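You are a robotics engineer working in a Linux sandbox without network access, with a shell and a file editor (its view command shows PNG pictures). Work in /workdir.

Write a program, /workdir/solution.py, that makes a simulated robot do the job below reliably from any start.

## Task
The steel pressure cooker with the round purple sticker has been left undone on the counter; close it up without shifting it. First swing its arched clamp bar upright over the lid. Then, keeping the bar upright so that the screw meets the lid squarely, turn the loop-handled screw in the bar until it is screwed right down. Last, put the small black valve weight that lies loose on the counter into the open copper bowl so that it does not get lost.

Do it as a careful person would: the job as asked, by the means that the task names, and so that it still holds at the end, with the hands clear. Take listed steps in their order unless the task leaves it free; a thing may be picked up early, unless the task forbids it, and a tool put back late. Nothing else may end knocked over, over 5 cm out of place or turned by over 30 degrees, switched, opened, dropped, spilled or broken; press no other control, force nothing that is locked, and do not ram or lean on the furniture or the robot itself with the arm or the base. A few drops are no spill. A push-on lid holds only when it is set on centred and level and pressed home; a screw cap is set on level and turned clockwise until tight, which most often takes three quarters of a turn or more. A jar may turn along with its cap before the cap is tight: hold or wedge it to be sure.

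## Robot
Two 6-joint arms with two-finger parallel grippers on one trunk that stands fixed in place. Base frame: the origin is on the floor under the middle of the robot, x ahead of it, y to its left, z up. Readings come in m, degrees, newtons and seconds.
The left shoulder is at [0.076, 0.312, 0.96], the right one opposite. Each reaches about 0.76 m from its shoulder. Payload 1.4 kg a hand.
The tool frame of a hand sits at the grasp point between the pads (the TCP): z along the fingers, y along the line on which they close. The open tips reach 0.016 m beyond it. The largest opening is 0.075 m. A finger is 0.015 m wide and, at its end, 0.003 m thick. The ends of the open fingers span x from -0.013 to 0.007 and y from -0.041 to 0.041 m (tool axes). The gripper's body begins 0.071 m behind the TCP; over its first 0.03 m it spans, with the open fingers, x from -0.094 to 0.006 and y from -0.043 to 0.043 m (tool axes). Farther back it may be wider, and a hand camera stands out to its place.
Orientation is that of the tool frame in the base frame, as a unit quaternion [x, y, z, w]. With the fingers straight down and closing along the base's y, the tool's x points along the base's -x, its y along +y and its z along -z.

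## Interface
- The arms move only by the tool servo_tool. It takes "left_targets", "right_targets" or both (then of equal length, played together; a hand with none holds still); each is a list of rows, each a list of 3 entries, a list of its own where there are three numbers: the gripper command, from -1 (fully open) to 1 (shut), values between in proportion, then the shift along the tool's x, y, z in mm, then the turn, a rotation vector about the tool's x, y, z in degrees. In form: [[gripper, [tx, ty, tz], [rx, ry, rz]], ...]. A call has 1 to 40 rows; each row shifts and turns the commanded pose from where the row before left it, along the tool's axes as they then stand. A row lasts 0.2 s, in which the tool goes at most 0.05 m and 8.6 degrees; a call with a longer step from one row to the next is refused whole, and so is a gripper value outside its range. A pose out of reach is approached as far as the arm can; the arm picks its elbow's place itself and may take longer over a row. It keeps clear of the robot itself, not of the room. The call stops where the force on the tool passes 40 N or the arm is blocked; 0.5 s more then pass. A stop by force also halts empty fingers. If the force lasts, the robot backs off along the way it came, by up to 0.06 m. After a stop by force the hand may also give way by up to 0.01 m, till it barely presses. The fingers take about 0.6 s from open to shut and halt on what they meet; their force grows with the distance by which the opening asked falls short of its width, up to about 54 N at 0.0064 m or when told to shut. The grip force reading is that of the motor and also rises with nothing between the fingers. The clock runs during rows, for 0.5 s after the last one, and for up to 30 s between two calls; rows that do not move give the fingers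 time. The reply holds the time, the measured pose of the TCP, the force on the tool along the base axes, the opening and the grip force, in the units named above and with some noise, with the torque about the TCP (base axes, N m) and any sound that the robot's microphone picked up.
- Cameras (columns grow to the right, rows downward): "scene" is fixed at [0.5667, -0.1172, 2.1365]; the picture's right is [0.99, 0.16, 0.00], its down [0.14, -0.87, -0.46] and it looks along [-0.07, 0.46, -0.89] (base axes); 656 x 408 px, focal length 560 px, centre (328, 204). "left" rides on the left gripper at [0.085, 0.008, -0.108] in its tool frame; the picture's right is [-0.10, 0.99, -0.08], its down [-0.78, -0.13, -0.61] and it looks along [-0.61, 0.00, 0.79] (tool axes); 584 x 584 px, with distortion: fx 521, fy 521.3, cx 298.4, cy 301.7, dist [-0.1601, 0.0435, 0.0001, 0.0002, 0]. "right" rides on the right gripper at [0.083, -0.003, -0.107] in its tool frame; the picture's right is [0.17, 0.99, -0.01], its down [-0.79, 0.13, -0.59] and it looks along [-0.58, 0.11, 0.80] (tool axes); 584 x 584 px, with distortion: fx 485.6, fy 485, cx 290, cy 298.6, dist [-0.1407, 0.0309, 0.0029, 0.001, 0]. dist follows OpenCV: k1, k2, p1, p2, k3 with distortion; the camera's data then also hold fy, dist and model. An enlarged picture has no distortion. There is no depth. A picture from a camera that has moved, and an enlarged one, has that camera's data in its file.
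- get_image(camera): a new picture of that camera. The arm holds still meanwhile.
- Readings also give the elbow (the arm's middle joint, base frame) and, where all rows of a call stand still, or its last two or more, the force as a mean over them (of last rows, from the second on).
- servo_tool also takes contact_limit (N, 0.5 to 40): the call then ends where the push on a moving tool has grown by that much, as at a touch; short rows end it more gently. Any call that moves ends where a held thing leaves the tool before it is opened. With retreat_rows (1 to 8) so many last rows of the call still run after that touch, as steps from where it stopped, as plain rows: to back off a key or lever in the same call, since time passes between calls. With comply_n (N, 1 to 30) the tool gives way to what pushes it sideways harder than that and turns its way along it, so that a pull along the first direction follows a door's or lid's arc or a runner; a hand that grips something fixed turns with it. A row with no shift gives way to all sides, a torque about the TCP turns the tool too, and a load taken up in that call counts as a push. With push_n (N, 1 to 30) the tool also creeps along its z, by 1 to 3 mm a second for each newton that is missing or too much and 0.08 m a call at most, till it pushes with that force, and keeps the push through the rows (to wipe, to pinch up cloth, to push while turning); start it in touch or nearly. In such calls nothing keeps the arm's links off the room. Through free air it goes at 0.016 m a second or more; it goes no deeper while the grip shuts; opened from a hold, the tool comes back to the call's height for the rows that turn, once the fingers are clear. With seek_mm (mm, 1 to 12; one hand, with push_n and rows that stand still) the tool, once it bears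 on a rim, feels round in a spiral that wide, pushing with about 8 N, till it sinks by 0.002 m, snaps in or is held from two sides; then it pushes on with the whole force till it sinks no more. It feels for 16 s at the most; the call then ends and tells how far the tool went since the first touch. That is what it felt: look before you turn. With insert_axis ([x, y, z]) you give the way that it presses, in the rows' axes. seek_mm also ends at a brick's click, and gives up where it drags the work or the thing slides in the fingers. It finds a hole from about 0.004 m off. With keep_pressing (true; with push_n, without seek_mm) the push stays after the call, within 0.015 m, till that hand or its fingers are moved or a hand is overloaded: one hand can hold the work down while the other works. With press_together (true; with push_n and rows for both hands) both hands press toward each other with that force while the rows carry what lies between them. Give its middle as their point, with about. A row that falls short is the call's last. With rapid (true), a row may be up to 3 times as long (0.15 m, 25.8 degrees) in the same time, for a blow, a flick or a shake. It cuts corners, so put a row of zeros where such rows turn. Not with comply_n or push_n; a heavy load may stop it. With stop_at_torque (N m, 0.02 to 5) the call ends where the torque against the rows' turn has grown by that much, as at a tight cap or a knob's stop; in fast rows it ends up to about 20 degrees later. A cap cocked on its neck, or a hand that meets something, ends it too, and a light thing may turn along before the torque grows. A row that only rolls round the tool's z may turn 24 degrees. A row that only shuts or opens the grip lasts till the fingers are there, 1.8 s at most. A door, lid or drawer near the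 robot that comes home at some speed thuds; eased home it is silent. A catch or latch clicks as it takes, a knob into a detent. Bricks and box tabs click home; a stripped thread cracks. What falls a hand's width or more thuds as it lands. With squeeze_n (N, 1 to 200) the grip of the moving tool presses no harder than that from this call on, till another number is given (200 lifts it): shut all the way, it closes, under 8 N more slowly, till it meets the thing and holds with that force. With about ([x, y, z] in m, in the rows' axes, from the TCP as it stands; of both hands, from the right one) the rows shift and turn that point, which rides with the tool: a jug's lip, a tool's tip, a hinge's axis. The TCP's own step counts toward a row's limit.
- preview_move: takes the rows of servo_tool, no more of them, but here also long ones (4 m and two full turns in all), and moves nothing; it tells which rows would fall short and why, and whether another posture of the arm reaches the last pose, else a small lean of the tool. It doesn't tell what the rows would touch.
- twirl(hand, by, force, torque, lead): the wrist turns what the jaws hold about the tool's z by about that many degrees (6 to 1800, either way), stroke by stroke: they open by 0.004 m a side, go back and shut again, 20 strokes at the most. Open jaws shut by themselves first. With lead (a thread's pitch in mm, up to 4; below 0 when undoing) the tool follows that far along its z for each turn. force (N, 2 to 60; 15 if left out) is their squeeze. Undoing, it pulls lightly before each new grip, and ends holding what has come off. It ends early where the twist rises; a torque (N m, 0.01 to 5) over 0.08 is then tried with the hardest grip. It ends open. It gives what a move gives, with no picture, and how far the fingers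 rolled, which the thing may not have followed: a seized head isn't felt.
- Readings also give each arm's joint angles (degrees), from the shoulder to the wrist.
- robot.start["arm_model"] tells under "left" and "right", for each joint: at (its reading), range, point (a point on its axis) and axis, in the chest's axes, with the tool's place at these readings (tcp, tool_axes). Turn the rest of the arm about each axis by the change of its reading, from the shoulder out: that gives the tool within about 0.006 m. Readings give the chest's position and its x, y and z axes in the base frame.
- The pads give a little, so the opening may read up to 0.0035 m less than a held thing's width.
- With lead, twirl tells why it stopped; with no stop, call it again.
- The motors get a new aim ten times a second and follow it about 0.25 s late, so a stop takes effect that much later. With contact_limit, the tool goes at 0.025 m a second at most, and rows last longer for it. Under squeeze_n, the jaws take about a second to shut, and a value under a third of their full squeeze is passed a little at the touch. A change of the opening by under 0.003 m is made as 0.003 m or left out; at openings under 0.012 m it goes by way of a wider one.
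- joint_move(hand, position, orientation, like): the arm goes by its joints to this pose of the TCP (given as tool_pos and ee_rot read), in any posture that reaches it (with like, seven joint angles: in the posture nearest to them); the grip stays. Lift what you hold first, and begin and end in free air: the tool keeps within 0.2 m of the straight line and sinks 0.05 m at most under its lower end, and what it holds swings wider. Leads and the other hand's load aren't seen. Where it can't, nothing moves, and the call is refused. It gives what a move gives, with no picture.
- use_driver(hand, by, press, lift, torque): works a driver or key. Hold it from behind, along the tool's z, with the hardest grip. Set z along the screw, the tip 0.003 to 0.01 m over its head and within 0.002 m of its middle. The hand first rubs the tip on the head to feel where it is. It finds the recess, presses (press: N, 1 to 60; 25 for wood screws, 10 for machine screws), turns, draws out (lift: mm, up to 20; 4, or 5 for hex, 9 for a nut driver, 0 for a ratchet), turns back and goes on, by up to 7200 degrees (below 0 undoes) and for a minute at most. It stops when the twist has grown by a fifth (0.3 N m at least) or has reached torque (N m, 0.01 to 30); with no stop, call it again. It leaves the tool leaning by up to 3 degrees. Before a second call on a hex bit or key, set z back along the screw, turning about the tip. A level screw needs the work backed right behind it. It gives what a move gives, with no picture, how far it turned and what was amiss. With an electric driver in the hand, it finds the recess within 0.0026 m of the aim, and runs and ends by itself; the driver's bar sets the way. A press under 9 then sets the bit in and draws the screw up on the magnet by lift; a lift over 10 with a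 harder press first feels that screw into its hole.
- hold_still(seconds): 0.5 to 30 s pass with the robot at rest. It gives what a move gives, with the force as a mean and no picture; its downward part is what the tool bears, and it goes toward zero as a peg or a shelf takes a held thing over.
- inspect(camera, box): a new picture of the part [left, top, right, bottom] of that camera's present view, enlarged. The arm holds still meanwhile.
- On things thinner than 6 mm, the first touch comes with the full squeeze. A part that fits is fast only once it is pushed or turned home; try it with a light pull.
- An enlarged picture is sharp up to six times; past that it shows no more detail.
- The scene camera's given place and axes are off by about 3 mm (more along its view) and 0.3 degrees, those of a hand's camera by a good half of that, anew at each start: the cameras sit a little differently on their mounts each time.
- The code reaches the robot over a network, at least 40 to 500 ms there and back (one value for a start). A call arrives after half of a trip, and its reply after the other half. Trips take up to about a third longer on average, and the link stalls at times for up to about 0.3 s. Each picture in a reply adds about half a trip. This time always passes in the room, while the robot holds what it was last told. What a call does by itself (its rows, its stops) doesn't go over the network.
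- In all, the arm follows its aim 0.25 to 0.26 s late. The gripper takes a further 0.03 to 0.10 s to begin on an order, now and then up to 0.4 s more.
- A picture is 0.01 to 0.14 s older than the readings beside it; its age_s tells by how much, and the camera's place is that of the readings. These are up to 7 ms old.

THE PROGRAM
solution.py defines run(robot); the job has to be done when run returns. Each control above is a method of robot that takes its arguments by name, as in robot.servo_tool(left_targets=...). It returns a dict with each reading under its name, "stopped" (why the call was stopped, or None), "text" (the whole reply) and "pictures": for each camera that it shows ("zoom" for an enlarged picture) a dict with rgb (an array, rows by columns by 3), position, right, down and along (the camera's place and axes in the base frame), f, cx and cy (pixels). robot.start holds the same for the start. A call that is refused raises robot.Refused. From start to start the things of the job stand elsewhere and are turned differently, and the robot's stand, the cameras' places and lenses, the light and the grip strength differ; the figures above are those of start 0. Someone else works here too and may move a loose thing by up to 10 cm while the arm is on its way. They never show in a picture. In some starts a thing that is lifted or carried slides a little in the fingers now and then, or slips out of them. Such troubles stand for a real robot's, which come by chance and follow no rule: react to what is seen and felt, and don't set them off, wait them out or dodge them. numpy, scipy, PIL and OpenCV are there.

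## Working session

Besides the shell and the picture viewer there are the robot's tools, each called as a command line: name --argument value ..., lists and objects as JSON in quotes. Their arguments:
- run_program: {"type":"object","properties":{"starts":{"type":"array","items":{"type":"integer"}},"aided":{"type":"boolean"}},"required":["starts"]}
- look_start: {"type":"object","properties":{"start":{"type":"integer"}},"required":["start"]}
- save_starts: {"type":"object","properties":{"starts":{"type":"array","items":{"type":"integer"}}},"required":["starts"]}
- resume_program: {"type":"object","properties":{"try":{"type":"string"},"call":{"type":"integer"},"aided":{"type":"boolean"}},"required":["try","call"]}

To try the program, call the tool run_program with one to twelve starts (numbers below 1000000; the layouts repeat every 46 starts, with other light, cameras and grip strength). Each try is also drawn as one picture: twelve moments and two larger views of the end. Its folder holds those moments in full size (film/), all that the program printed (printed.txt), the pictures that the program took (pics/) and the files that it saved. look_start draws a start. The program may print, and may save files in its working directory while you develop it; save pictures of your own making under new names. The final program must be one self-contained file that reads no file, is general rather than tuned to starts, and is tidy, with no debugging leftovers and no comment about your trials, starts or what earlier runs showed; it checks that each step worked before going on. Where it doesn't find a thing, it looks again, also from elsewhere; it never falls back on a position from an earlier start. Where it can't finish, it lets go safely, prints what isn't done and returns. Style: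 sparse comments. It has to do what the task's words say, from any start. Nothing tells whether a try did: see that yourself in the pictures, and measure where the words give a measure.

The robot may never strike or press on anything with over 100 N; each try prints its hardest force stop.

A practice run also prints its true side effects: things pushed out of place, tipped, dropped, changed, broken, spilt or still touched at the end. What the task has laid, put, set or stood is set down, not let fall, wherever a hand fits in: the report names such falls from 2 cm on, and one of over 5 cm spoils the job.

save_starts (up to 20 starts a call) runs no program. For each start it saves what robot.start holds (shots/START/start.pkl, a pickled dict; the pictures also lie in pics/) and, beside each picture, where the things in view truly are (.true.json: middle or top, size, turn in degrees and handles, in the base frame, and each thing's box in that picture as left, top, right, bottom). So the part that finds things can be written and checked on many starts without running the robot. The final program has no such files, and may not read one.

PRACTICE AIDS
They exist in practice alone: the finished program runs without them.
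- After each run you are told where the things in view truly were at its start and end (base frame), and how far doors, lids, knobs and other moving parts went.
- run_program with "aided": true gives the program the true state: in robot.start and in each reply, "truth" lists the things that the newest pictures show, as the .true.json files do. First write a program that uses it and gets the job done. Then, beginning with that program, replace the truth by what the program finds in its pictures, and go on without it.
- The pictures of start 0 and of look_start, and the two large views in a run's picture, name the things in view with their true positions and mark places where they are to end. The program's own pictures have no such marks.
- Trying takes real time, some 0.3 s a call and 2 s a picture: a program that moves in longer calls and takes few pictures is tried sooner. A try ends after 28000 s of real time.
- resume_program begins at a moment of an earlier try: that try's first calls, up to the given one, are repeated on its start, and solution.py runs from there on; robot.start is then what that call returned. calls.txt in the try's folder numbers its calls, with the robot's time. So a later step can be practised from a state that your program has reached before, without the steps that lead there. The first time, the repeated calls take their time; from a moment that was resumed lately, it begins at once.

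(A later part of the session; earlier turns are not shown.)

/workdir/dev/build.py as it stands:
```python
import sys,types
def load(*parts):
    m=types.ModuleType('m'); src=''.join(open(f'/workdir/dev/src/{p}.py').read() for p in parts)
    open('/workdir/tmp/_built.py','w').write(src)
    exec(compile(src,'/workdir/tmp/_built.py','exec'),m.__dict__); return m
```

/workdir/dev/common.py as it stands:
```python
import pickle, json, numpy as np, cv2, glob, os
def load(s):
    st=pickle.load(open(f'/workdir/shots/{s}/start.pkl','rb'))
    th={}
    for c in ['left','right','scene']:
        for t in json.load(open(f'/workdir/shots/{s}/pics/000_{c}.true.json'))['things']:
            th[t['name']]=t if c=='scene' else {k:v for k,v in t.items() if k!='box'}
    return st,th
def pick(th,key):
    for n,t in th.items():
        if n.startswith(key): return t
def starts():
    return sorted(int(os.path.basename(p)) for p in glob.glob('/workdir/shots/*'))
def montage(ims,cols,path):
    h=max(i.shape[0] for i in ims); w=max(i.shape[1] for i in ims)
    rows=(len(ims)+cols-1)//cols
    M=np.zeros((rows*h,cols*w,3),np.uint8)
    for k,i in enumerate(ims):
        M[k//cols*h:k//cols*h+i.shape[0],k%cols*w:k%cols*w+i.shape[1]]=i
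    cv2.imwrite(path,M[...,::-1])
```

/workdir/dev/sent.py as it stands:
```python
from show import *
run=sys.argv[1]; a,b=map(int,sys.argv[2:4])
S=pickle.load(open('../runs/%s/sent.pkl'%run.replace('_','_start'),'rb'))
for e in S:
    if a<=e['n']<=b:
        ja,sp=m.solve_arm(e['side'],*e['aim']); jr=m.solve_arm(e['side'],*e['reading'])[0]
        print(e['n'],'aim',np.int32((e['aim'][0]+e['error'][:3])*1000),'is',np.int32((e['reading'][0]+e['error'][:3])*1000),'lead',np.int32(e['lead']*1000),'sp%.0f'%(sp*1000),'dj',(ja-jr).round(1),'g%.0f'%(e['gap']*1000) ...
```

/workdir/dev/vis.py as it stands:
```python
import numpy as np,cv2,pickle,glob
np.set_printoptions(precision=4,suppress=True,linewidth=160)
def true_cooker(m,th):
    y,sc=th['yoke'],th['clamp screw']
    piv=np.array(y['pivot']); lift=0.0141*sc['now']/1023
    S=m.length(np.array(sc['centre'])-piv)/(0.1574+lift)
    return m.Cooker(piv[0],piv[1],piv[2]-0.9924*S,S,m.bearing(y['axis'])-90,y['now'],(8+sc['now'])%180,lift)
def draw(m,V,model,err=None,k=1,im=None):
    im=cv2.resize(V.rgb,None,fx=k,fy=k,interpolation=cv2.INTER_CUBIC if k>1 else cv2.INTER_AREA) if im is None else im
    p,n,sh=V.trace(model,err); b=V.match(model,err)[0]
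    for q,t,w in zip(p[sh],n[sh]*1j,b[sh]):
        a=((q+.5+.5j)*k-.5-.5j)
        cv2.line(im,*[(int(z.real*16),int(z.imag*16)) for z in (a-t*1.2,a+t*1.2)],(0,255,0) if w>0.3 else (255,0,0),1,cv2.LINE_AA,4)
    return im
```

run_program --starts '[51,12,24,46,47,50,53,55,60,61,26,27]' --aided true

```text
start 51: the program ran to its end; ended at 896 s after 473 calls; force stops 0; side effects: none; picture: runs/020_start51/film.png
truly, at the start (base frame, m): yoke of the sixth steel pressure cooker from the l middle [0.517, -0.103, 0.936], turned to 70.0 degrees (shut 0.0, open 70.0); clamp screw of the sixth steel pressure cooker fro middle [0.449, -0.085, 0.961], turned to 1023.1 degrees (shut 0.0, open 1080.0); pressure cooker valve weight middle [0.675, -0.04, 0.831], turned 11.0 degrees; copper weighing bowl middle [0.621, 0.11, 0.845], turned -34.0 degrees; clamp spindle of the sixth steel pressure cooker f middle [0.493, -0.097, 0.945], slid to 0.0131 (shut 0.0, open 0.015); gift card middle [0.473, 0.542, 0.823], turned -8.0 degrees; steel pressure cooker middle [0.593, -0.123, 0.887], turned -105.0 degrees; pressure cooker lid middle [0.593, -0.123, 0.969], turned -105.0 degrees; coin middle [0.644, 0.423, 0.823], turned 92.0 degrees; coin middle [0.68, 0.429, 0.823], turned -88.0 degrees; card reader enter key middle [0.669, 0.469, 0.845], slid to -0.0 (shut 0.0, open 0.002); top left unit drawer middle [0.608, 0.556, 0.711], slid to 0.0 (shut 0.0, open 0.437); ink pad middle [0.776, -0.424, 0.829], turned -88.0 degrees; card reader middle [0.733, 0.496, 0.847], turned -80.0 degrees; right stock cupboard door middle [0.459, -0.347, 0.463], turned to 0.0 degrees (shut 0.0, open 108.0); shop scale tare button middle [0.833, 0.195, 0.881],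 slid to -0.0 (shut 0.0, open 0.002)
truly, at the end (base frame, m): yoke of the sixth steel pressure cooker from the l middle [0.597, -0.119, 0.99], turned to 0.0 degrees (shut 0.0, open 70.0); clamp screw of the sixth steel pressure cooker fro middle [0.597, -0.119, 1.052], turned to 0.0 degrees (shut 0.0, open 1080.0); pressure cooker valve weight middle [0.709, 0.029, 0.831], turned 18.0 degrees; copper weighing bowl middle [0.623, 0.114, 0.845], turned -34.0 degrees; clamp spindle of the sixth steel pressure cooker f middle [0.597, -0.119, 1.004], slid to -0.0 (shut 0.0, open 0.015); pressure cooker lid middle [0.597, -0.119, 0.969], turned -111.0 degrees
truly, parts that move: yoke of the sixth steel pressure cooker from the l turns from 0 (shut) to 70 (open) degrees: 70 at the start, -0 to 70 on the way, 0 at the end; clamp screw of the sixth steel pressure cooker fro turns from 0 (shut) to 1080 (open) degrees: 1023.1 at the start, -0 to 1023.2 on the way, 0 at the end; clamp spindle of the sixth steel pressure cooker f slides from 0 (shut) to 15 (open) mm: 13.1 at the start, -0 to 13.1 on the way, -0 at the end; card reader enter key slides from 0 (shut) to 2 (open) mm: -0 at the start, -0 to -0 on the way, -0 at the end; top left unit drawer slides from 0 (shut) to 437 (open) mm: 0 at the start, 0 to 0 on the way, 0 at the end; right stock cupboard door turns from 0 (shut) to 108 (open) degrees: 0 at the start, 0 to 0 on the way, 0 at the end; shop scale tare button slides from 0 (shut) to 2 (open) mm: -0 at the start, -0 to -0 on the way, -0 at the end; counter kettle bail turns from 0 (shut) to 70 (open) degrees: 0 at the start, 0 to 0 on the way, 0 at the end
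Trouble: the cooker is not where it was
Trouble: the weight is not in sight
Trouble: the weight is not in sight
Trouble: the weight is not where it was
Trouble: the weight is not between the fingers
Not done: the cooker is closed, but the valve weight is not in the bowl.
END 0/0/6mm/-7 cpu 248

start 12: the program ran to its end; ended at 381 s after 226 calls; force stops 0; side effects: pressure cooker valve weight was let fall 3 cm into its place; picture: runs/020_start12/film.png
truly, at the start (base frame, m): yoke of the sixth steel pressure cooker from the l middle [0.648, -0.064, 0.96], turned to 70.0 degrees (shut 0.0, open 70.0); clamp screw of the sixth steel pressure cooker fro middle [0.595, -0.111, 0.986], turned to 1023.1 degrees (shut 0.0, open 1080.0); pressure cooker valve weight middle [0.611, 0.133, 0.854], turned 17.0 degrees; copper weighing bowl middle [0.809, 0.255, 0.869], turned -155.0 degrees; clamp spindle of the sixth steel pressure cooker f middle [0.629, -0.081, 0.969], slid to 0.0132 (shut 0.0, open 0.015); steel pressure cooker middle [0.707, -0.012, 0.911], turned -49.0 degrees; right stock cupboard door middle [0.569, -0.247, 0.483], turned to 0.0 degrees (shut 0.0, open 108.0); pressure cooker lid middle [0.707, -0.012, 0.994], turned -49.0 degrees
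truly, at the end (base frame, m): yoke of the sixth steel pressure cooker from the l middle [0.705, -0.012, 1.015], turned to 0.0 degrees (shut 0.0, open 70.0); clamp screw of the sixth steel pressure cooker fro middle [0.705, -0.012, 1.078], turned to -0.0 degrees (shut 0.0, open 1080.0); pressure cooker valve weight middle [0.802, 0.286, 0.856], turned -140.0 degrees; copper weighing bowl middle [0.806, 0.257, 0.869], turned -156.0 degrees
truly, parts that move: yoke of the sixth steel pressure cooker from the l turns from 0 (shut) to 70 (open) degrees: 70 at the start, -0 to 70 on the way, 0 at the end; clamp screw of the sixth steel pressure cooker fro turns from 0 (shut) to 1080 (open) degrees: 1023.1 at the start, -0 to 1023.1 on the way, -0 at the end; clamp spindle of the sixth steel pressure cooker f slides from 0 (shut) to 15 (open) mm: 13.2 at the start, -0 to 13.2 on the way, -0 at the end; right stock cupboard door turns from 0 (shut) to 108 (open) degrees: 0 at the start, 0 to 0 on the way, 0 at the end; shop scale tare button slides from 0 (shut) to 2 (open) mm: -0 at the start, -0 to -0 on the way, -0 at the end; left stock cupboard door turns from 0 (shut) to 108 (open) degrees: 0 at the start, 0 to 0 on the way, 0 at the end
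Done: the cooker is closed and the valve weight is in the bowl.
END 0/0/2mm/-2 cpu 102

start 24: the program ran to its end; ended at 408 s after 245 calls; force stops 0; side effects: pressure cooker valve weight was let fall 2 cm into its place; picture: runs/020_start24/film.png
truly, at the start (base frame, m): yoke of the sixth steel pressure cooker from the l middle [0.616, 0.096, 1.08], turned to 70.0 degrees (shut 0.0, open 70.0); clamp screw of the sixth steel pressure cooker fro middle [0.545, 0.136, 1.11], turned to 1023.1 degrees (shut 0.0, open 1080.0); pressure cooker valve weight middle [0.65, 0.2, 0.959], turned -79.0 degrees; copper weighing bowl middle [0.768, 0.436, 0.975], turned -86.0 degrees; clamp spindle of the sixth steel pressure cooker f middle [0.591, 0.11, 1.09], slid to 0.0151 (shut 0.0, open 0.018); right stock cupboard door middle [0.564, -0.212, 0.535], turned to 0.0 degrees (shut 0.0, open 108.0); left stock cupboard door middle [0.509, 0.261, 0.535], turned to 0.0 degrees (shut 0.0, open 108.0)
truly, at the end (base frame, m): yoke of the sixth steel pressure cooker from the l middle [0.697, 0.052, 1.143], turned to 0.0 degrees (shut 0.0, open 70.0); clamp screw of the sixth steel pressure cooker fro middle [0.697, 0.052, 1.215], turned to 0.0 degrees (shut 0.0, open 1080.0); pressure cooker valve weight middle [0.768, 0.438, 0.961], turned -42.0 degrees; copper weighing bowl middle [0.767, 0.437, 0.975], turned -86.0 degrees
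truly, parts that move: yoke of the sixth steel pressure cooker from the l turns from 0 (shut) to 70 (open) degrees: 70 at the start, 0 to 70 on the way, 0 at the end; clamp screw of the sixth steel pressure cooker fro turns from 0 (shut) to 1080 (open) degrees: 1023.1 at the start, 0 to 1023.1 on the way, 0 at the end; clamp spindle of the sixth steel pressure cooker f slides from 0 (shut) to 18 (open) mm: 15.1 at the start, -0 to 15.1 on the way, -0 at the end; right stock cupboard door turns from 0 (shut) to 108 (open) degrees: 0 at the start, 0 to 0 on the way, 0 at the end; left stock cupboard door turns from 0 (shut) to 108 (open) degrees: 0 at the start, 0 to 0 on the way, 0 at the end; shop scale tare button slides from 0 (shut) to 2 (open) mm: -0 at the start, -0 to -0 on the way, -0 at the end; card reader enter key slides from 0 (shut) to 2 (open) mm: -0 at the start, -0 to -0 on the way, -0 at the end
Trouble: the weight is not between the fingers
Done: the cooker is closed and the valve weight is in the bowl.
END 0/0/3mm/-1 cpu 115

start 46: the program ran to its end; ended at 388 s after 251 calls; force stops 0; side effects: none; picture: runs/020_start46/film.png
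truly, at the start (base frame, m): yoke of the sixth steel pressure cooker from the l middle [0.619, 0.235, 1.083], turned to 70.0 degrees (shut 0.0, open 70.0); clamp screw of the sixth steel pressure cooker fro middle [0.546, 0.201, 1.112], turned to 1023.1 degrees (shut 0.0, open 1080.0); pressure cooker valve weight middle [0.519, 0.372, 0.962], turned 104.0 degrees; copper weighing bowl middle [0.612, 0.61, 0.978], turned -168.0 degrees; clamp spindle of the sixth steel pressure cooker f middle [0.593, 0.223, 1.093], slid to 0.015 (shut 0.0, open 0.017)
truly, at the end (base frame, m): yoke of the sixth steel pressure cooker from the l middle [0.7, 0.276, 1.145], turned to 0.0 degrees (shut 0.0, open 70.0); clamp screw of the sixth steel pressure cooker fro middle [0.7, 0.276, 1.216], turned to -0.0 degrees (shut 0.0, open 1080.0); pressure cooker valve weight middle [0.623, 0.613, 0.964], turned 125.0 degrees; copper weighing bowl middle [0.61, 0.607, 0.978], turned -169.0 degrees
truly, parts that move: yoke of the sixth steel pressure cooker from the l turns from 0 (shut) to 70 (open) degrees: 70 at the start, -0 to 70 on the way, 0 at the end; clamp screw of the sixth steel pressure cooker fro turns from 0 (shut) to 1080 (open) degrees: 1023.1 at the start, -0 to 1023.1 on the way, -0 at the end; clamp spindle of the sixth steel pressure cooker f slides from 0 (shut) to 17 (open) mm: 15 at the start, -0 to 15 on the way, -0 at the end; shop scale tare button slides from 0 (shut) to 2 (open) mm: -0 at the start, -0 to -0 on the way, -0 at the end; counter kettle bail turns from 0 (shut) to 70 (open) degrees: 0 at the start, 0 to 0 on the way, 0 at the end; left stock cupboard door turns from 0 (shut) to 108 (open) degrees: 0 at the start, 0 to 0 on the way, 0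 at the end
Trouble: stopped in row 9 (left hand): the held thing left the tool; the commanded pose is now the measured one
Done: the cooker is closed and the valve weight is in the bowl.
END 0/0/3mm/-1 cpu 124

start 47: the program ran to its end; ended at 347 s after 234 calls; force stops 0; side effects: none; picture: runs/020_start47/film.png
truly, at the start (base frame, m): yoke of the sixth steel pressure cooker from the l middle [0.536, 0.337, 1.003], turned to 70.0 degrees (shut 0.0, open 70.0); clamp screw of the sixth steel pressure cooker fro middle [0.521, 0.264, 1.03], turned to 1023.1 degrees (shut 0.0, open 1080.0); pressure cooker valve weight middle [0.389, 0.52, 0.892], turned -156.0 degrees; copper weighing bowl middle [0.459, 0.779, 0.907], turned -63.0 degrees; clamp spindle of the sixth steel pressure cooker f middle [0.53, 0.311, 1.013], slid to 0.0138 (shut 0.0, open 0.016); steel pressure cooker middle [0.552, 0.418, 0.951], turned -12.0 degrees; pressure cooker lid middle [0.552, 0.418, 1.039], turned -12.0 degrees; left stock cupboard door middle [0.315, 0.496, 0.504], turned to 0.0 degrees (shut 0.0, open 108.0)
truly, at the end (base frame, m): yoke of the sixth steel pressure cooker from the l middle [0.552, 0.416, 1.061], turned to 0.0 degrees (shut 0.0, open 70.0); clamp screw of the sixth steel pressure cooker fro middle [0.552, 0.416, 1.126], turned to -0.0 degrees (shut 0.0, open 1080.0); pressure cooker valve weight middle [0.467, 0.786, 0.894], turned -140.0 degrees; copper weighing bowl middle [0.459, 0.779, 0.907], turned -63.0 degrees; pressure cooker lid middle [0.552, 0.418, 1.039], turned -10.0 degrees; steel pressure cooker middle [0.552, 0.416, 0.951], turned -10.0 degrees
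truly, parts that move: yoke of the sixth steel pressure cooker from the l turns from 0 (shut) to 70 (open) degrees: 70 at the start, -0 to 70 on the way, 0 at the end; clamp screw of the sixth steel pressure cooker fro turns from 0 (shut) to 1080 (open) degrees: 1023.1 at the start, -0 to 1023.1 on the way, -0 at the end; clamp spindle of the sixth steel pressure cooker f slides from 0 (shut) to 16 (open) mm: 13.8 at the start, 0 to 13.8 on the way, -0 at the end; left stock cupboard door turns from 0 (shut) to 108 (open) degrees: 0 at the start, 0 to 0 on the way, 0 at the end; counter kettle bail turns from 0 (shut) to 70 (open) degrees: 0 at the start, 0 to 0 on the way, 0 at the end; shop scale tare button slides from 0 (shut) to 2 (open) mm: -0 at the start, -0 to -0 on the way, -0 at the end; card reader enter key slides from 0 (shut) to 2 (open) mm: -0 at the start, -0 to -0 on the way, -0 at the end; card reader five key slides from 0 (shut) to 2 (open) mm: -0 at the start, -0 to -0 on the way, -0 at the end
Trouble: the cooker is not where it was
Done: the cooker is closed and the valve weight is in the bowl.
END 0/0/2mm/2 cpu 114

start 50: the program ran to its end; ended at 360 s after 238 calls; force stops 0; side effects: none; picture: runs/020_start50/film.png
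truly, at the start (base frame, m): yoke of the sixth steel pressure cooker from the l middle [0.559, -0.075, 1.056], turned to 70.0 degrees (shut 0.0, open 70.0); clamp screw of the sixth steel pressure cooker fro middle [0.503, -0.019, 1.084], turned to 1023.1 degrees (shut 0.0, open 1080.0); pressure cooker valve weight middle [0.553, 0.037, 0.938], turned 75.0 degrees; copper weighing bowl middle [0.749, 0.194, 0.954], turned -3.0 degrees; gift card middle [0.509, 0.595, 0.929], turned -9.0 degrees; steel pressure cooker middle [0.621, -0.136, 1.001], turned -135.0 degrees; clamp spindle of the sixth steel pressure cooker f middle [0.539, -0.055, 1.066], slid to 0.0146 (shut 0.0, open 0.017); pressure cooker lid middle [0.621, -0.136, 1.093], turned -135.0 degrees; right stock cupboard door middle [0.472, -0.4, 0.527], turned to 0.0 degrees (shut 0.0, open 108.0); coin middle [0.696, 0.458, 0.93], turned -89.0 degrees
truly, at the end (base frame, m): yoke of the sixth steel pressure cooker from the l middle [0.622, -0.135, 1.117], turned to 0.0 degrees (shut 0.0, open 70.0); clamp screw of the sixth steel pressure cooker fro middle [0.622, -0.135, 1.186], turned to -0.0 degrees (shut 0.0, open 1080.0); pressure cooker valve weight middle [0.767, 0.19, 0.94], turned 58.0 degrees; copper weighing bowl middle [0.749, 0.194, 0.954], turned -3.0 degrees; clamp spindle of the sixth steel pressure cooker f middle [0.622, -0.135, 1.132], slid to -0.0 (shut 0.0, open 0.017); pressure cooker lid middle [0.622, -0.135, 1.093], turned -135.0 degrees; steel pressure cooker middle [0.622, -0.135, 1.001], turned -135.0 degrees
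truly, parts that move: yoke of the sixth steel pressure cooker from the l turns from 0 (shut) to 70 (open) degrees: 70 at the start, -0 to 70 on the way, 0 at the end; clamp screw of the sixth steel pressure cooker fro turns from 0 (shut) to 1080 (open) degrees: 1023.1 at the start, -0 to 1035.4 on the way, -0 at the end; clamp spindle of the sixth steel pressure cooker f slides from 0 (shut) to 17 (open) mm: 14.6 at the start, 0 to 14.8 on the way, -0 at the end; right stock cupboard door turns from 0 (shut) to 108 (open) degrees: 0 at the start, 0 to 0 on the way, 0 at the end; counter kettle bail turns from 0 (shut) to 70 (open) degrees: -0 at the start, -0 to -0 on the way, -0 at the end; shop scale tare button slides from 0 (shut) to 2 (open) mm: -0 at the start, -0 to -0 on the way, -0 at the end; card reader enter key slides from 0 (shut) to 2 (open) mm: -0 at the start, -0 to -0 on the way, -0 at the end
Done: the cooker is closed and the valve weight is in the bowl.
END 0/0/1mm/0 cpu 107

start 53: the program ran to its end; ended at 382 s after 255 calls; force stops 0; side effects: pressure cooker valve weight was let fall 3 cm into its place; picture: runs/020_start53/film.png
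truly, at the start (base frame, m): yoke of the sixth steel pressure cooker from the l middle [0.612, -0.011, 0.98], turned to 70.0 degrees (shut 0.0, open 70.0); clamp screw of the sixth steel pressure cooker fro middle [0.538, -0.011, 1.007], turned to 1023.1 degrees (shut 0.0, open 1080.0); pressure cooker valve weight middle [0.589, 0.103, 0.871], turned 103.0 degrees; copper weighing bowl middle [0.814, 0.272, 0.885], turned 112.0 degrees; clamp spindle of the sixth steel pressure cooker f middle [0.586, -0.011, 0.989], slid to 0.0136 (shut 0.0, open 0.016); steel pressure cooker middle [0.693, -0.012, 0.929], turned -90.0 degrees; coin middle [0.741, 0.545, 0.863], turned -87.0 degrees; pressure cooker lid middle [0.693, -0.012, 1.015], turned -90.0 degrees; right stock cupboard door middle [0.564, -0.262, 0.488], turned to 0.0 degrees (shut 0.0, open 108.0); left stock cupboard door middle [0.54, 0.168, 0.488], turned to 0.0 degrees (shut 0.0, open 108.0)
truly, at the end (base frame, m): yoke of the sixth steel pressure cooker from the l middle [0.7, -0.008, 1.037], turned to 0.0 degrees (shut 0.0, open 70.0); clamp screw of the sixth steel pressure cooker fro middle [0.7, -0.008, 1.101], turned to 0.0 degrees (shut 0.0, open 1080.0); pressure cooker valve weight middle [0.791, 0.277, 0.873], turned 145.0 degrees; copper weighing bowl middle [0.812, 0.272, 0.885], turned 115.0 degrees
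truly, parts that move: yoke of the sixth steel pressure cooker from the l turns from 0 (shut) to 70 (open) degrees: 70 at the start, -0 to 70 on the way, 0 at the end; clamp screw of the sixth steel pressure cooker fro turns from 0 (shut) to 1080 (open) degrees: 1023.1 at the start, -0 to 1023.1 on the way, 0 at the end; clamp spindle of the sixth steel pressure cooker f slides from 0 (shut) to 16 (open) mm: 13.6 at the start, 0 to 13.6 on the way, -0 at the end; right stock cupboard door turns from 0 (shut) to 108 (open) degrees: 0 at the start, 0 to 0 on the way, 0 at the end; left stock cupboard door turns from 0 (shut) to 108 (open) degrees: 0 at the start, 0 to 0 on the way, 0 at the end; shop scale tare button slides from 0 (shut) to 2 (open) mm: -0 at the start, -0 to -0 on the way, -0 at the end; card reader enter key slides from 0 (shut) to 2 (open) mm: -0 at the start, -0 to -0 on the way, -0 at the end; card reader five key slides from 0 (shut) to 2 (open) mm: -0 at the start, -0 to -0 on the way, -0 at the end
Trouble: the weight is not where it was
Done: the cooker is closed and the valve weight is in the bowl.
END 0/0/8mm/-5 cpu 120

start 55: the program ran to its end; ended at 373 s after 239 calls; force stops 0; side effects: none; picture: runs/020_start55/film.png
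truly, at the start (base frame, m): yoke of the sixth steel pressure cooker from the l middle [0.464, 0.336, 1.052], turned to 70.0 degrees (shut 0.0, open 70.0); clamp screw of the sixth steel pressure cooker fro middle [0.413, 0.276, 1.081], turned to 1023.1 degrees (shut 0.0, open 1080.0); pressure cooker valve weight middle [0.332, 0.531, 0.934], turned 168.0 degrees; copper weighing bowl middle [0.406, 0.758, 0.95], turned -81.0 degrees; clamp spindle of the sixth steel pressure cooker f middle [0.446, 0.315, 1.062], slid to 0.0147 (shut 0.0, open 0.017); steel pressure cooker middle [0.522, 0.403, 0.997], turned -41.0 degrees; pressure cooker lid middle [0.522, 0.403, 1.09], turned -41.0 degrees
truly, at the end (base frame, m): yoke of the sixth steel pressure cooker from the l middle [0.519, 0.406, 1.114], turned to 0.0 degrees (shut 0.0, open 70.0); clamp screw of the sixth steel pressure cooker fro middle [0.518, 0.406, 1.183], turned to 0.0 degrees (shut 0.0, open 1080.0); pressure cooker valve weight middle [0.404, 0.758, 0.936], turned 177.0 degrees; copper weighing bowl middle [0.405, 0.759, 0.95], turned -81.0 degrees; pressure cooker lid middle [0.518, 0.406, 1.09], turned -45.0 degrees; steel pressure cooker middle [0.519, 0.406, 0.997], turned -45.0 degrees
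truly, parts that move: yoke of the sixth steel pressure cooker from the l turns from 0 (shut) to 70 (open) degrees: 70 at the start, -0 to 70 on the way, 0 at the end; clamp screw of the sixth steel pressure cooker fro turns from 0 (shut) to 1080 (open) degrees: 1023.1 at the start, -0 to 1023.1 on the way, 0 at the end; clamp spindle of the sixth steel pressure cooker f slides from 0 (shut) to 17 (open) mm: 14.7 at the start, -0 to 14.7 on the way, -0 at the end; shop scale tare button slides from 0 (shut) to 2 (open) mm: -0 at the start, -0 to -0 on the way, -0 at the end; left stock cupboard door turns from 0 (shut) to 108 (open) degrees: 0 at the start, 0 to 0 on the way, 0 at the end
Trouble: the weight is not where it was
Done: the cooker is closed and the valve weight is in the bowl.
END 0/0/4mm/-4 cpu 114

start 60: the program ran to its end; ended at 342 s after 230 calls; force stops 0; side effects: none; picture: runs/020_start60/film.png
truly, at the start (base frame, m): yoke of the sixth steel pressure cooker from the l middle [0.613, 0.019, 0.955], turned to 70.0 degrees (shut 0.0, open 70.0); clamp screw of the sixth steel pressure cooker fro middle [0.543, 0.034, 0.981], turned to 1023.1 degrees (shut 0.0, open 1080.0); pressure cooker valve weight middle [0.556, 0.141, 0.848], turned -124.0 degrees; copper weighing bowl middle [0.792, 0.186, 0.862], turned -56.0 degrees; clamp spindle of the sixth steel pressure cooker f middle [0.588, 0.024, 0.964], slid to 0.0133 (shut 0.0, open 0.015); steel pressure cooker middle [0.691, 0.001, 0.905], turned -102.0 degrees; gift card middle [0.608, 0.668, 0.839], turned -11.0 degrees; pressure cooker lid middle [0.691, 0.001, 0.989], turned -102.0 degrees; right stock cupboard door middle [0.543, -0.236, 0.473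], turned to 0.0 degrees (shut 0.0, open 108.0)
truly, at the end (base frame, m): yoke of the sixth steel pressure cooker from the l middle [0.694, 0.004, 1.01], turned to 0.0 degrees (shut 0.0, open 70.0); clamp screw of the sixth steel pressure cooker fro middle [0.694, 0.004, 1.073], turned to 0.0 degrees (shut 0.0, open 1080.0); pressure cooker valve weight middle [0.8, 0.192, 0.85], turned -66.0 degrees; copper weighing bowl middle [0.789, 0.188, 0.862], turned -60.0 degrees
truly, parts that move: yoke of the sixth steel pressure cooker from the l turns from 0 (shut) to 70 (open) degrees: 70 at the start, -0 to 70 on the way, 0 at the end; clamp screw of the sixth steel pressure cooker fro turns from 0 (shut) to 1080 (open) degrees: 1023.1 at the start, -0 to 1023.5 on the way, 0 at the end; clamp spindle of the sixth steel pressure cooker f slides from 0 (shut) to 15 (open) mm: 13.3 at the start, -0 to 13.3 on the way, -0 at the end; right stock cupboard door turns from 0 (shut) to 108 (open) degrees: 0 at the start, 0 to 0 on the way, 0 at the end; shop scale tare button slides from 0 (shut) to 2 (open) mm: -0 at the start, -0 to -0 on the way, -0 at the end; left stock cupboard door turns from 0 (shut) to 108 (open) degrees: 0 at the start, 0 to 0 on the way, 0 at the end; card reader enter key slides from 0 (shut) to 2 (open) mm: -0 at the start, -0 to -0 on the way, -0 at the end; card reader five key slides from 0 (shut) to 2 (open) mm: -0 at the start, -0 to -0 on the way, -0 at the end
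Done: the cooker is closed and the valve weight is in the bowl.
END 0/0/4mm/-4 cpu 102

start 61: the program ran to its end; ended at 382 s after 233 calls; force stops 0; side effects: none; picture: runs/020_start61/film.png
truly, at the start (base frame, m): yoke of the sixth steel pressure cooker from the l middle [0.665, 0.251, 1.107], turned to 70.0 degrees (shut 0.0, open 70.0); clamp screw of the sixth steel pressure cooker fro middle [0.62, 0.183, 1.137], turned to 1023.1 degrees (shut 0.0, open 1080.0); pressure cooker valve weight middle [0.506, 0.424, 0.985], turned 149.0 degrees; copper weighing bowl middle [0.643, 0.548, 1.001], turned 156.0 degrees; left stock cupboard door middle [0.439, 0.35, 0.557], turned to 0.0 degrees (shut 0.0, open 108.0); clamp spindle of the sixth steel pressure cooker f middle [0.649, 0.227, 1.117], slid to 0.0152 (shut 0.0, open 0.018)
truly, at the end (base frame, m): yoke of the sixth steel pressure cooker from the l middle [0.712, 0.331, 1.171], turned to 0.1 degrees (shut 0.0, open 70.0); clamp screw of the sixth steel pressure cooker fro middle [0.712, 0.331, 1.242], turned to 0.0 degrees (shut 0.0, open 1080.0); pressure cooker valve weight middle [0.651, 0.554, 0.987], turned 140.0 degrees; copper weighing bowl middle [0.643, 0.548, 1.001], turned 156.0 degrees; clamp spindle of the sixth steel pressure cooker f middle [0.712, 0.331, 1.186], slid to -0.0 (shut 0.0, open 0.018); pressure cooker lid middle [0.712, 0.331, 1.146], turned -40.0 degrees
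truly, parts that move: yoke of the sixth steel pressure cooker from the l turns from 0 (shut) to 70 (open) degrees: 70 at the start, -0 to 70 on the way, 0.1 at the end; clamp screw of the sixth steel pressure cooker fro turns from 0 (shut) to 1080 (open) degrees: 1023.1 at the start, -0 to 1023.1 on the way, 0 at the end; left stock cupboard door turns from 0 (shut) to 108 (open) degrees: 0 at the start, 0 to 0 on the way, 0 at the end; clamp spindle of the sixth steel pressure cooker f slides from 0 (shut) to 18 (open) mm: 15.2 at the start, -0 to 15.2 on the way, -0 at the end; shop scale tare button slides from 0 (shut) to 2 (open) mm: -0 at the start, -0 to -0 on the way, -0 at the end
Done: the cooker is closed and the valve weight is in the bowl.
END 0/0/6mm/-6 cpu 101

start 26: the program ran to its end; ended at 346 s after 234 calls; force stops 0; side effects: none; picture: runs/020_start26/film.png
truly, at the start (base frame, m): yoke of the sixth steel pressure cooker from the l middle [0.619, 0.03, 0.966], turned to 70.0 degrees (shut 0.0, open 70.0); clamp screw of the sixth steel pressure cooker fro middle [0.554, 0.0, 0.992], turned to 1023.1 degrees (shut 0.0, open 1080.0); pressure cooker valve weight middle [0.559, 0.267, 0.859], turned 86.0 degrees; copper weighing bowl middle [0.701, 0.349, 0.874], turned 123.0 degrees; clamp spindle of the sixth steel pressure cooker f middle [0.596, 0.02, 0.975], slid to 0.0133 (shut 0.0, open 0.015); steel pressure cooker middle [0.691, 0.063, 0.916], turned -65.0 degrees; pressure cooker lid middle [0.691, 0.063, 1.0], turned -65.0 degrees; left stock cupboard door middle [0.522, 0.228, 0.485], turned to 0.0 degrees (shut 0.0, open 108.0); coin middle [0.696, 0.607, 0.851], turned -84.0 degrees; gift card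 middle [0.515, 0.714, 0.851], turned -4.0 degrees; right stock cupboard door middle [0.569, -0.189, 0.485], turned to 0.0 degrees (shut 0.0, open 108.0)
truly, at the end (base frame, m): yoke of the sixth steel pressure cooker from the l middle [0.697, 0.07, 1.021], turned to 0.0 degrees (shut 0.0, open 70.0); clamp screw of the sixth steel pressure cooker fro middle [0.697, 0.07, 1.084], turned to 0.0 degrees (shut 0.0, open 1080.0); pressure cooker valve weight middle [0.708, 0.354, 0.861], turned 94.0 degrees; copper weighing bowl middle [0.698, 0.351, 0.874], turned 123.0 degrees
truly, parts that move: yoke of the sixth steel pressure cooker from the l turns from 0 (shut) to 70 (open) degrees: 70 at the start, -0 to 70 on the way, 0 at the end; clamp screw of the sixth steel pressure cooker fro turns from 0 (shut) to 1080 (open) degrees: 1023.1 at the start, -0 to 1023.1 on the way, 0 at the end; clamp spindle of the sixth steel pressure cooker f slides from 0 (shut) to 15 (open) mm: 13.3 at the start, -0 to 13.3 on the way, -0 at the end; left stock cupboard door turns from 0 (shut) to 108 (open) degrees: 0 at the start, 0 to 0 on the way, 0 at the end; right stock cupboard door turns from 0 (shut) to 108 (open) degrees: 0 at the start, 0 to 0 on the way, 0 at the end; counter kettle bail turns from 0 (shut) to 70 (open) degrees: 0 at the start, 0 to 0 on the way, 0 at the end; shop scale tare button slides from 0 (shut) to 2 (open) mm: -0 at the start, -0 to -0 on the way, -0 at the end; card reader enter key slides from 0 (shut) to 2 (open) mm: -0 at the start, -0 to -0 on the way, -0 at the end
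Done: the cooker is closed and the valve weight is in the bowl.
END 0/0/9mm/-6 cpu 104

start 27: the program ran to its end; ended at 388 s after 229 calls; force stops 0; side effects: none; picture: runs/020_start27/film.png
truly, at the start (base frame, m): yoke of the sixth steel pressure cooker from the l middle [0.577, 0.018, 1.073], turned to 70.0 degrees (shut 0.0, open 70.0); clamp screw of the sixth steel pressure cooker fro middle [0.498, 0.024, 1.102], turned to 1023.1 degrees (shut 0.0, open 1080.0); pressure cooker valve weight middle [0.56, 0.243, 0.953], turned 36.0 degrees; copper weighing bowl middle [0.713, 0.292, 0.969], turned 133.0 degrees; left stock cupboard door middle [0.492, 0.204, 0.535], turned to 0.0 degrees (shut 0.0, open 108.0); clamp spindle of the sixth steel pressure cooker f middle [0.549, 0.02, 1.083], slid to 0.0149 (shut 0.0, open 0.017); right stock cupboard door middle [0.546, -0.263, 0.535], turned to 0.0 degrees (shut 0.0, open 108.0)
truly, at the end (base frame, m): yoke of the sixth steel pressure cooker from the l middle [0.673, 0.016, 1.135], turned to 0.0 degrees (shut 0.0, open 70.0); clamp screw of the sixth steel pressure cooker fro middle [0.673, 0.016, 1.205], turned to 0.0 degrees (shut 0.0, open 1080.0); pressure cooker valve weight middle [0.716, 0.291, 0.955], turned 40.0 degrees; copper weighing bowl middle [0.706, 0.29, 0.969], turned 134.0 degrees
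truly, parts that move: yoke of the sixth steel pressure cooker from the l turns from 0 (shut) to 70 (open) degrees: 70 at the start, 0 to 70 on the way, 0 at the end; clamp screw of the sixth steel pressure cooker fro turns from 0 (shut) to 1080 (open) degrees: 1023.1 at the start, 0 to 1024.1 on the way, 0 at the end; left stock cupboard door turns from 0 (shut) to 108 (open) degrees: 0 at the start, 0 to 0 on the way, 0 at the end; clamp spindle of the sixth steel pressure cooker f slides from 0 (shut) to 17 (open) mm: 14.9 at the start, -0 to 14.9 on the way, -0 at the end; right stock cupboard door turns from 0 (shut) to 108 (open) degrees: 0 at the start, 0 to 0 on the way, 0 at the end; shop scale tare button slides from 0 (shut) to 2 (open) mm: -0 at the start, -0 to -0 on the way, -0 at the end; card reader enter key slides from 0 (shut) to 2 (open) mm: -0 at the start, -0 to -0 on the way, -0 at the end
Done: the cooker is closed and the valve weight is in the bowl.
END 0/0/8mm/-7 cpu 103
```

```bash
cd /workdir/dev; head -12 ../runs/020_start47/log.txt | cut -c1-140; head -8 ../runs/020_start51/log.txt| cut -c1-140; for s in 53 26 27 61 51; do echo $s; grep -B10 "^close_cooker [0-9]*  $" ../runs/020_start$s/log.txt | grep watch | cut -c1-62; done; sed -n '/^close_cooker [0-9]*  $/,$p' ../runs/020_start51/log.txt | grep -v "spot_weight [0-9]*  sup .... true" | cut -c1-150
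```

```text
raise_arms 4  
 spot_cooker 6  sup 0.66 [0.559, 0.416, 0.0, 0.977, 258.548, 70.392, 131.47, 0.014] 
 spot_bowl 8  sup 0.65 [0.465, 0.777, 0.88, 0.977, 0.013, -0.001] 
  travel 10  left [13, -5, 162, -68, 102, -70] gap 27.7 
  watch 12 seen 70.2/1023(lift+21) true 70/1023/0mm/0 err [-4, 0, 5] [33, -4, 0] sup 0.42 
  align 17  err [-5, -1, 3] [31, -5, 0] sup 0.56 Cooker 
  align 20  err [-4, -1, 3] [31, -7, 2] sup 0.55 Cooker 
STOP 23 stopped in row 2 (left hand): the held thing left the tool; the commanded pose is now the measured o
   watch 25 seen 70.3/988(lift+21) true 70/988/1mm/3 sup 0.59 
   watch 27 seen 62.1/987(lift+21) true 61/987/2mm/2 sup 0.59 
   watch 29 seen 37.4/987(lift+21) true 37/986/2mm/2 sup 0.53 
   watch 31 seen 20.1/986(lift+21) true 20/986/2mm/1 sup 0.48 
raise_arms 4  
 spot_cooker 6  sup 0.72 [0.593, -0.127, 0.0, 0.922, 165.377, 70.647, 131.36, 0.013] 
 spot_bowl 8  sup 0.71 [0.621, 0.105, 0.83, 0.922, -0.001, -0.016] 
  travel 10  right [59, 6, 148, -56, 150, -31] gap 70.0 
  watch 12 seen 70.3/1023(lift+1) true 70/1023/0mm/0 err [0, 1, 14] [4, -14, -1] sup 0.38 
  align 17  err [0, 1, 14] [3, -13, 0] sup 0.58 Cooker 
  align 19  err [-1, 1, 14] [1, -14, 0] sup 0.55 Cooker 
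   watch 22 seen 70.5/1023(lift+1) true 70/1023/0mm/0 sup 0.59 
53
   watch 192 seen -0.4/11(lift+85) true -0/11/6mm/-1 err [19, 
   watch 195 seen -0.8/1(lift+83) true -0/6/6mm/-1 err [13, 0,
   watch 198 seen -0.4/-2(lift+83) true -0/0/8mm/-5 err [17, 3
   watch 201 seen -0.4/1(lift+83) true -0/0/8mm/-5 err [18, 2,
  watch 206 seen -0.7/0(lift+77) true 0/0/8mm/-5 err [19, 6, -
26
  watch 176 seen 0.5/70(lift+86) true 0/71/7mm/-2 err [-8, 6, 
   watch 185 seen 0.3/12(lift+87) true -0/13/7mm/-2 err [-9, 3
   watch 188 seen 0.6/0(lift+89) true -0/0/7mm/-2 err [-9, 3, 
   watch 191 seen 0.4/-0(lift+90) true -0/0/7mm/-2 err [-10, 3
   watch 194 seen 0.4/-1(lift+91) true -0/0/9mm/-6 err [-10, 3
  watch 199 seen 0.5/-0(lift+89) true 0/0/9mm/-6 err [-3, 10, 
27
   watch 158 seen 0.2/168(lift+49) true 0/168/3mm/-1 err [-25,
  watch 168 seen -0.0/77(lift+64) true 0/78/3mm/-1 err [-23, 3
   watch 178 seen 0.2/28(lift+69) true -0/27/3mm/-1 err [-24, 
   watch 181 seen 0.2/0(lift+77) true 0/0/3mm/-2 err [-25, 0, 
   watch 184 seen 0.2/0(lift+83) true -0/0/4mm/-3 err [-26, 2,
   watch 187 seen 0.2/0(lift+87) true -0/0/8mm/-7 err [-26, 4,
  watch 192 seen 0.2/0(lift+89) true 0/0/8mm/-7 err [-24, 3, 1
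61
   watch 161 seen 0.4/183(lift+54) true -0/182/1mm/0 err [-4, 
  watch 172 seen 0.5/74(lift+56) true 0/74/1mm/0 err [-8, 2, 7
   watch 182 seen 0.5/12(lift+64) true -0/13/1mm/0 err [-8, -1
   watch 185 seen 0.6/-0(lift+66) true -0/0/1mm/0 err [-8, -2,
   watch 188 seen 0.6/-0(lift+71) true -0/0/1mm/0 err [-9, -3,
   watch 191 seen 0.5/0(lift+73) true -0/0/6mm/-6 err [-8, -2,
  watch 197 seen 0.7/1(lift+73) true 0/0/6mm/-6 err [-8, 0, 7]
51
  watch 153 seen 0.0/260(lift+84) true 0/260/2mm/-2 err [-14, 
   watch 164 seen 0.2/166(lift+83) true -0/166/2mm/-2 err [-16
  watch 176 seen 0.1/80(lift+85) true 0/79/2mm/-2 err [-14, -2
   watch 186 seen 0.2/10(lift+89) true -0/9/3mm/-2 err [-16, -
   watch 189 seen 1.3/-5(lift+89) true -0/0/3mm/-2 err [-19, -
   watch 192 seen 1.2/-5(lift+90) true -0/0/6mm/-7 err [-19, -
  watch 197 seen 0.2/0(lift+88) true 0/0/6mm/-7 err [-14, -2, 
close_cooker 197  
 travel 198  left [30, -45, 110, 49, 88, -1] gap 6.4 
 spot_bowl 201  sup 0.71 [0.621, 0.106, 0.828, 0.92, -0.003, -0.019] 
 align 214  err [-12, -7, 13] [-6, -29, -5] sup 0.63 Cooker 
 align 228  err [-4, 1, 14] [-3, -16, 1] sup 0.57 Cooker 
 align 242  err [-12, -8, 12] [-15, -30, -9] sup 0.68 Cooker 
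 align 256  err [-4, 3, 15] [1, -15, 2] sup 0.66 Cooker 
 align 270  err [-12, -8, 12] [-15, -30, -9] sup 0.00 Cooker UNSEEN 
 align 280  err [-4, 3, 15] [1, -15, 2] sup 0.00 Cooker UNSEEN 
 align 292  err [-12, -8, 12] [-15, -30, -9] sup 0.00 Cooker UNSEEN 
 align 305  err [-4, 3, 15] [1, -15, 2] sup 0.00 Cooker UNSEEN 
stow_weight 311  FAILED the weight is not in sight
 spot_bowl 313  sup 0.69 [0.621, 0.106, 0.828, 0.92, 0.001, -0.018] 
 align 326  err [-9, -8, 12] [-7, -27, -3] sup 0.62 Cooker 
 align 340  err [-5, 2, 15] [-5, -17, -2] sup 0.58 Cooker 
 align 354  err [-11, -9, 12] [-14, -29, -10] sup 0.66 Cooker 
 align 368  err [-5, 3, 14] [0, -17, -1] sup 0.65 Cooker 
 align 382  err [-11, -9, 12] [-14, -29, -10] sup 0.00 Cooker UNSEEN 
 align 393  err [-5, 3, 14] [0, -17, -1] sup 0.00 Cooker UNSEEN 
 align 404  err [-11, -9, 12] [-14, -29, -10] sup 0.00 Cooker UNSEEN 
 align 418  err [-5, 3, 14] [0, -17, -1] sup 0.00 Cooker UNSEEN 
stow_weight 424  FAILED the weight is not in sight
 spot_bowl 426  sup 0.67 [0.621, 0.106, 0.828, 0.92, 0.0, -0.016] 
 align 439  err [-8, -8, 12] [-6, -28, -5] sup 0.62 Cooker 
 spot_weight 441  sup 0.62 [0.675, -0.046, 0.828, 0.92, 0.002, 0.0] true [0.675, -0.04, 0.831] 0 
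 plan_fetch 442  left 195 
 plan_fetch 442  right 921 
   travel 444  left [18, 57, 57, 13, 64, 18] gap 44.0 
   align 445  err [-7, -4, 15] [-2, -29, -2] sup 0.78 Weight 
   align 449  err [-7, -4, 15] [-2, -29, -2] sup 0.16 Weight UNSEEN 
  pick 450  left [19, 60, 57, 10, 63, 19] gap 44.0 FAILED the weight is not where it was
 carry 450  FAILED the weight is not where it was
stow_weight 450  FAILED the weight is not where it was
 travel 451  left [19, -45, 110, 50, 90, 0] gap 44.0 
 spot_bowl 454  sup 0.62 [0.62, 0.107, 0.828, 0.92, -0.003, -0.016] 
 spot_weight 456  sup 0.82 [0.714, 0.02, 0.828, 0.92, -0.033, 0.0] true [0.714, 0.024, 0.831] 0 
 plan_fetch 456  left 115 
 plan_fetch 456  right 307 
   travel 458  left [23, 53, 62, 12, 94, 20] gap 44.0 
   align 459  err [-9, -5, 15] [-1, -28, -4] sup 0.84 Weight 
   align 463  err [-9, -7, 15] [-2, -27, -4] sup 0.79 Weight 
   align 466  err [-8, -6, 13] [-1, -27, -4] sup 0.70 Weight 
  pick 471  left [22, 80, 22, 22, 93, 21] gap 0.1 FAILED the weight is not between the fingers
 carry 471  FAILED the weight is not between the fingers
stow_weight 471  FAILED the weight is not between the fingers
travel 472  left [22, -45, 109, 49, 90, 0] gap 0.1 
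```

```bash
cd /workdir/dev; grep -h -B2 -m1 "FAILED" ../runs/020_start47/log.txt ../runs/020_start51/log.txt | cut -c1-120; grep -B4 -m1 FAILED ../runs/020_start24/log.txt | cut -c1-120; python3 sent.py 020_51 464 471 | cut -c1-200
```

```text
   watch 35 seen 37.6/1034(lift+21) true 3/986/2mm/1 sup 0.28 
   watch 37 seen 57.7/1017(lift+21) true -0/986/11mm/3 sup 0.22 
   watch 39 seen -1.0/1017(lift+21) true -0/986/11mm/3 sup 0.17 FAILED the cooker is not where it was
--
   watch 26 seen 36.5/1024(lift+1) true 37/1023/2mm/-1 sup 0.57 
   watch 28 seen 21.4/1023(lift+1) true 21/1023/2mm/-1 sup 0.57 
   watch 30 seen 8.0/1023(lift+1) true 8/1023/2mm/-1 sup 0.09 FAILED the cooker is not where it was
   travel 198  left [8, 17, 83, 28, 84, 2] gap 44.3 
   align 199  err [-6, -6, -12] [56, -3, 12] sup 0.52 Weight 
   align 202  err [-5, -6, -10] [56, -4, 12] sup 0.44 Weight 
   align 207  err [-4, -4, -7] [56, -4, 13] sup 0.37 Weight 
  pick 210  left [7, 34, 73, 22, 84, 2] gap 0.0 FAILED the weight is not between the fingers
464 aim [691  27 864] is [690  25 871] lead [ 0  0 -9] sp11 dj [-0.2  1.  -1.   0.6 -0.   0.1] g44
465 aim [691  28 867] is [692  25 874] lead [ 0  1 -6] sp10 dj [-0.2  0.6 -0.2  0.4 -0.  -0. ] g44
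467 aim [702  25 854] is [703  22 863] lead [ 0  2 -6] sp1 dj [-0.3  0.7  0.   0.1 -0.3  0. ] g44
468 aim [702  26 852] is [703  23 863] lead [ 0  2 -8] sp1 dj [-0.3  0.9  0.  -0.1 -0.3 -0.1] g44
469 aim [703  26 851] is [704  22 863] lead [ 0  2 -9] sp1 dj [-0.3  1.   0.   0.  -0.1 -0. ] g44
470 aim [703  26 849] is [705  21 863] lead [ -1   3 -11] sp1 dj [-0.3  1.1  0.   0.2 -0.3 -0.2] g44
471 aim [703  26 849] is [708  20 859] lead [ -1   4 -12] sp1 dj [-0.2  0.4  0.   1.7  0.  -0.3] g0
```

```bash
cd /workdir/dev; python3 show.py 020_47:33,35 020_51:28,30 020_51:466,441 020_24:202,207
```

```text
(no output)
```

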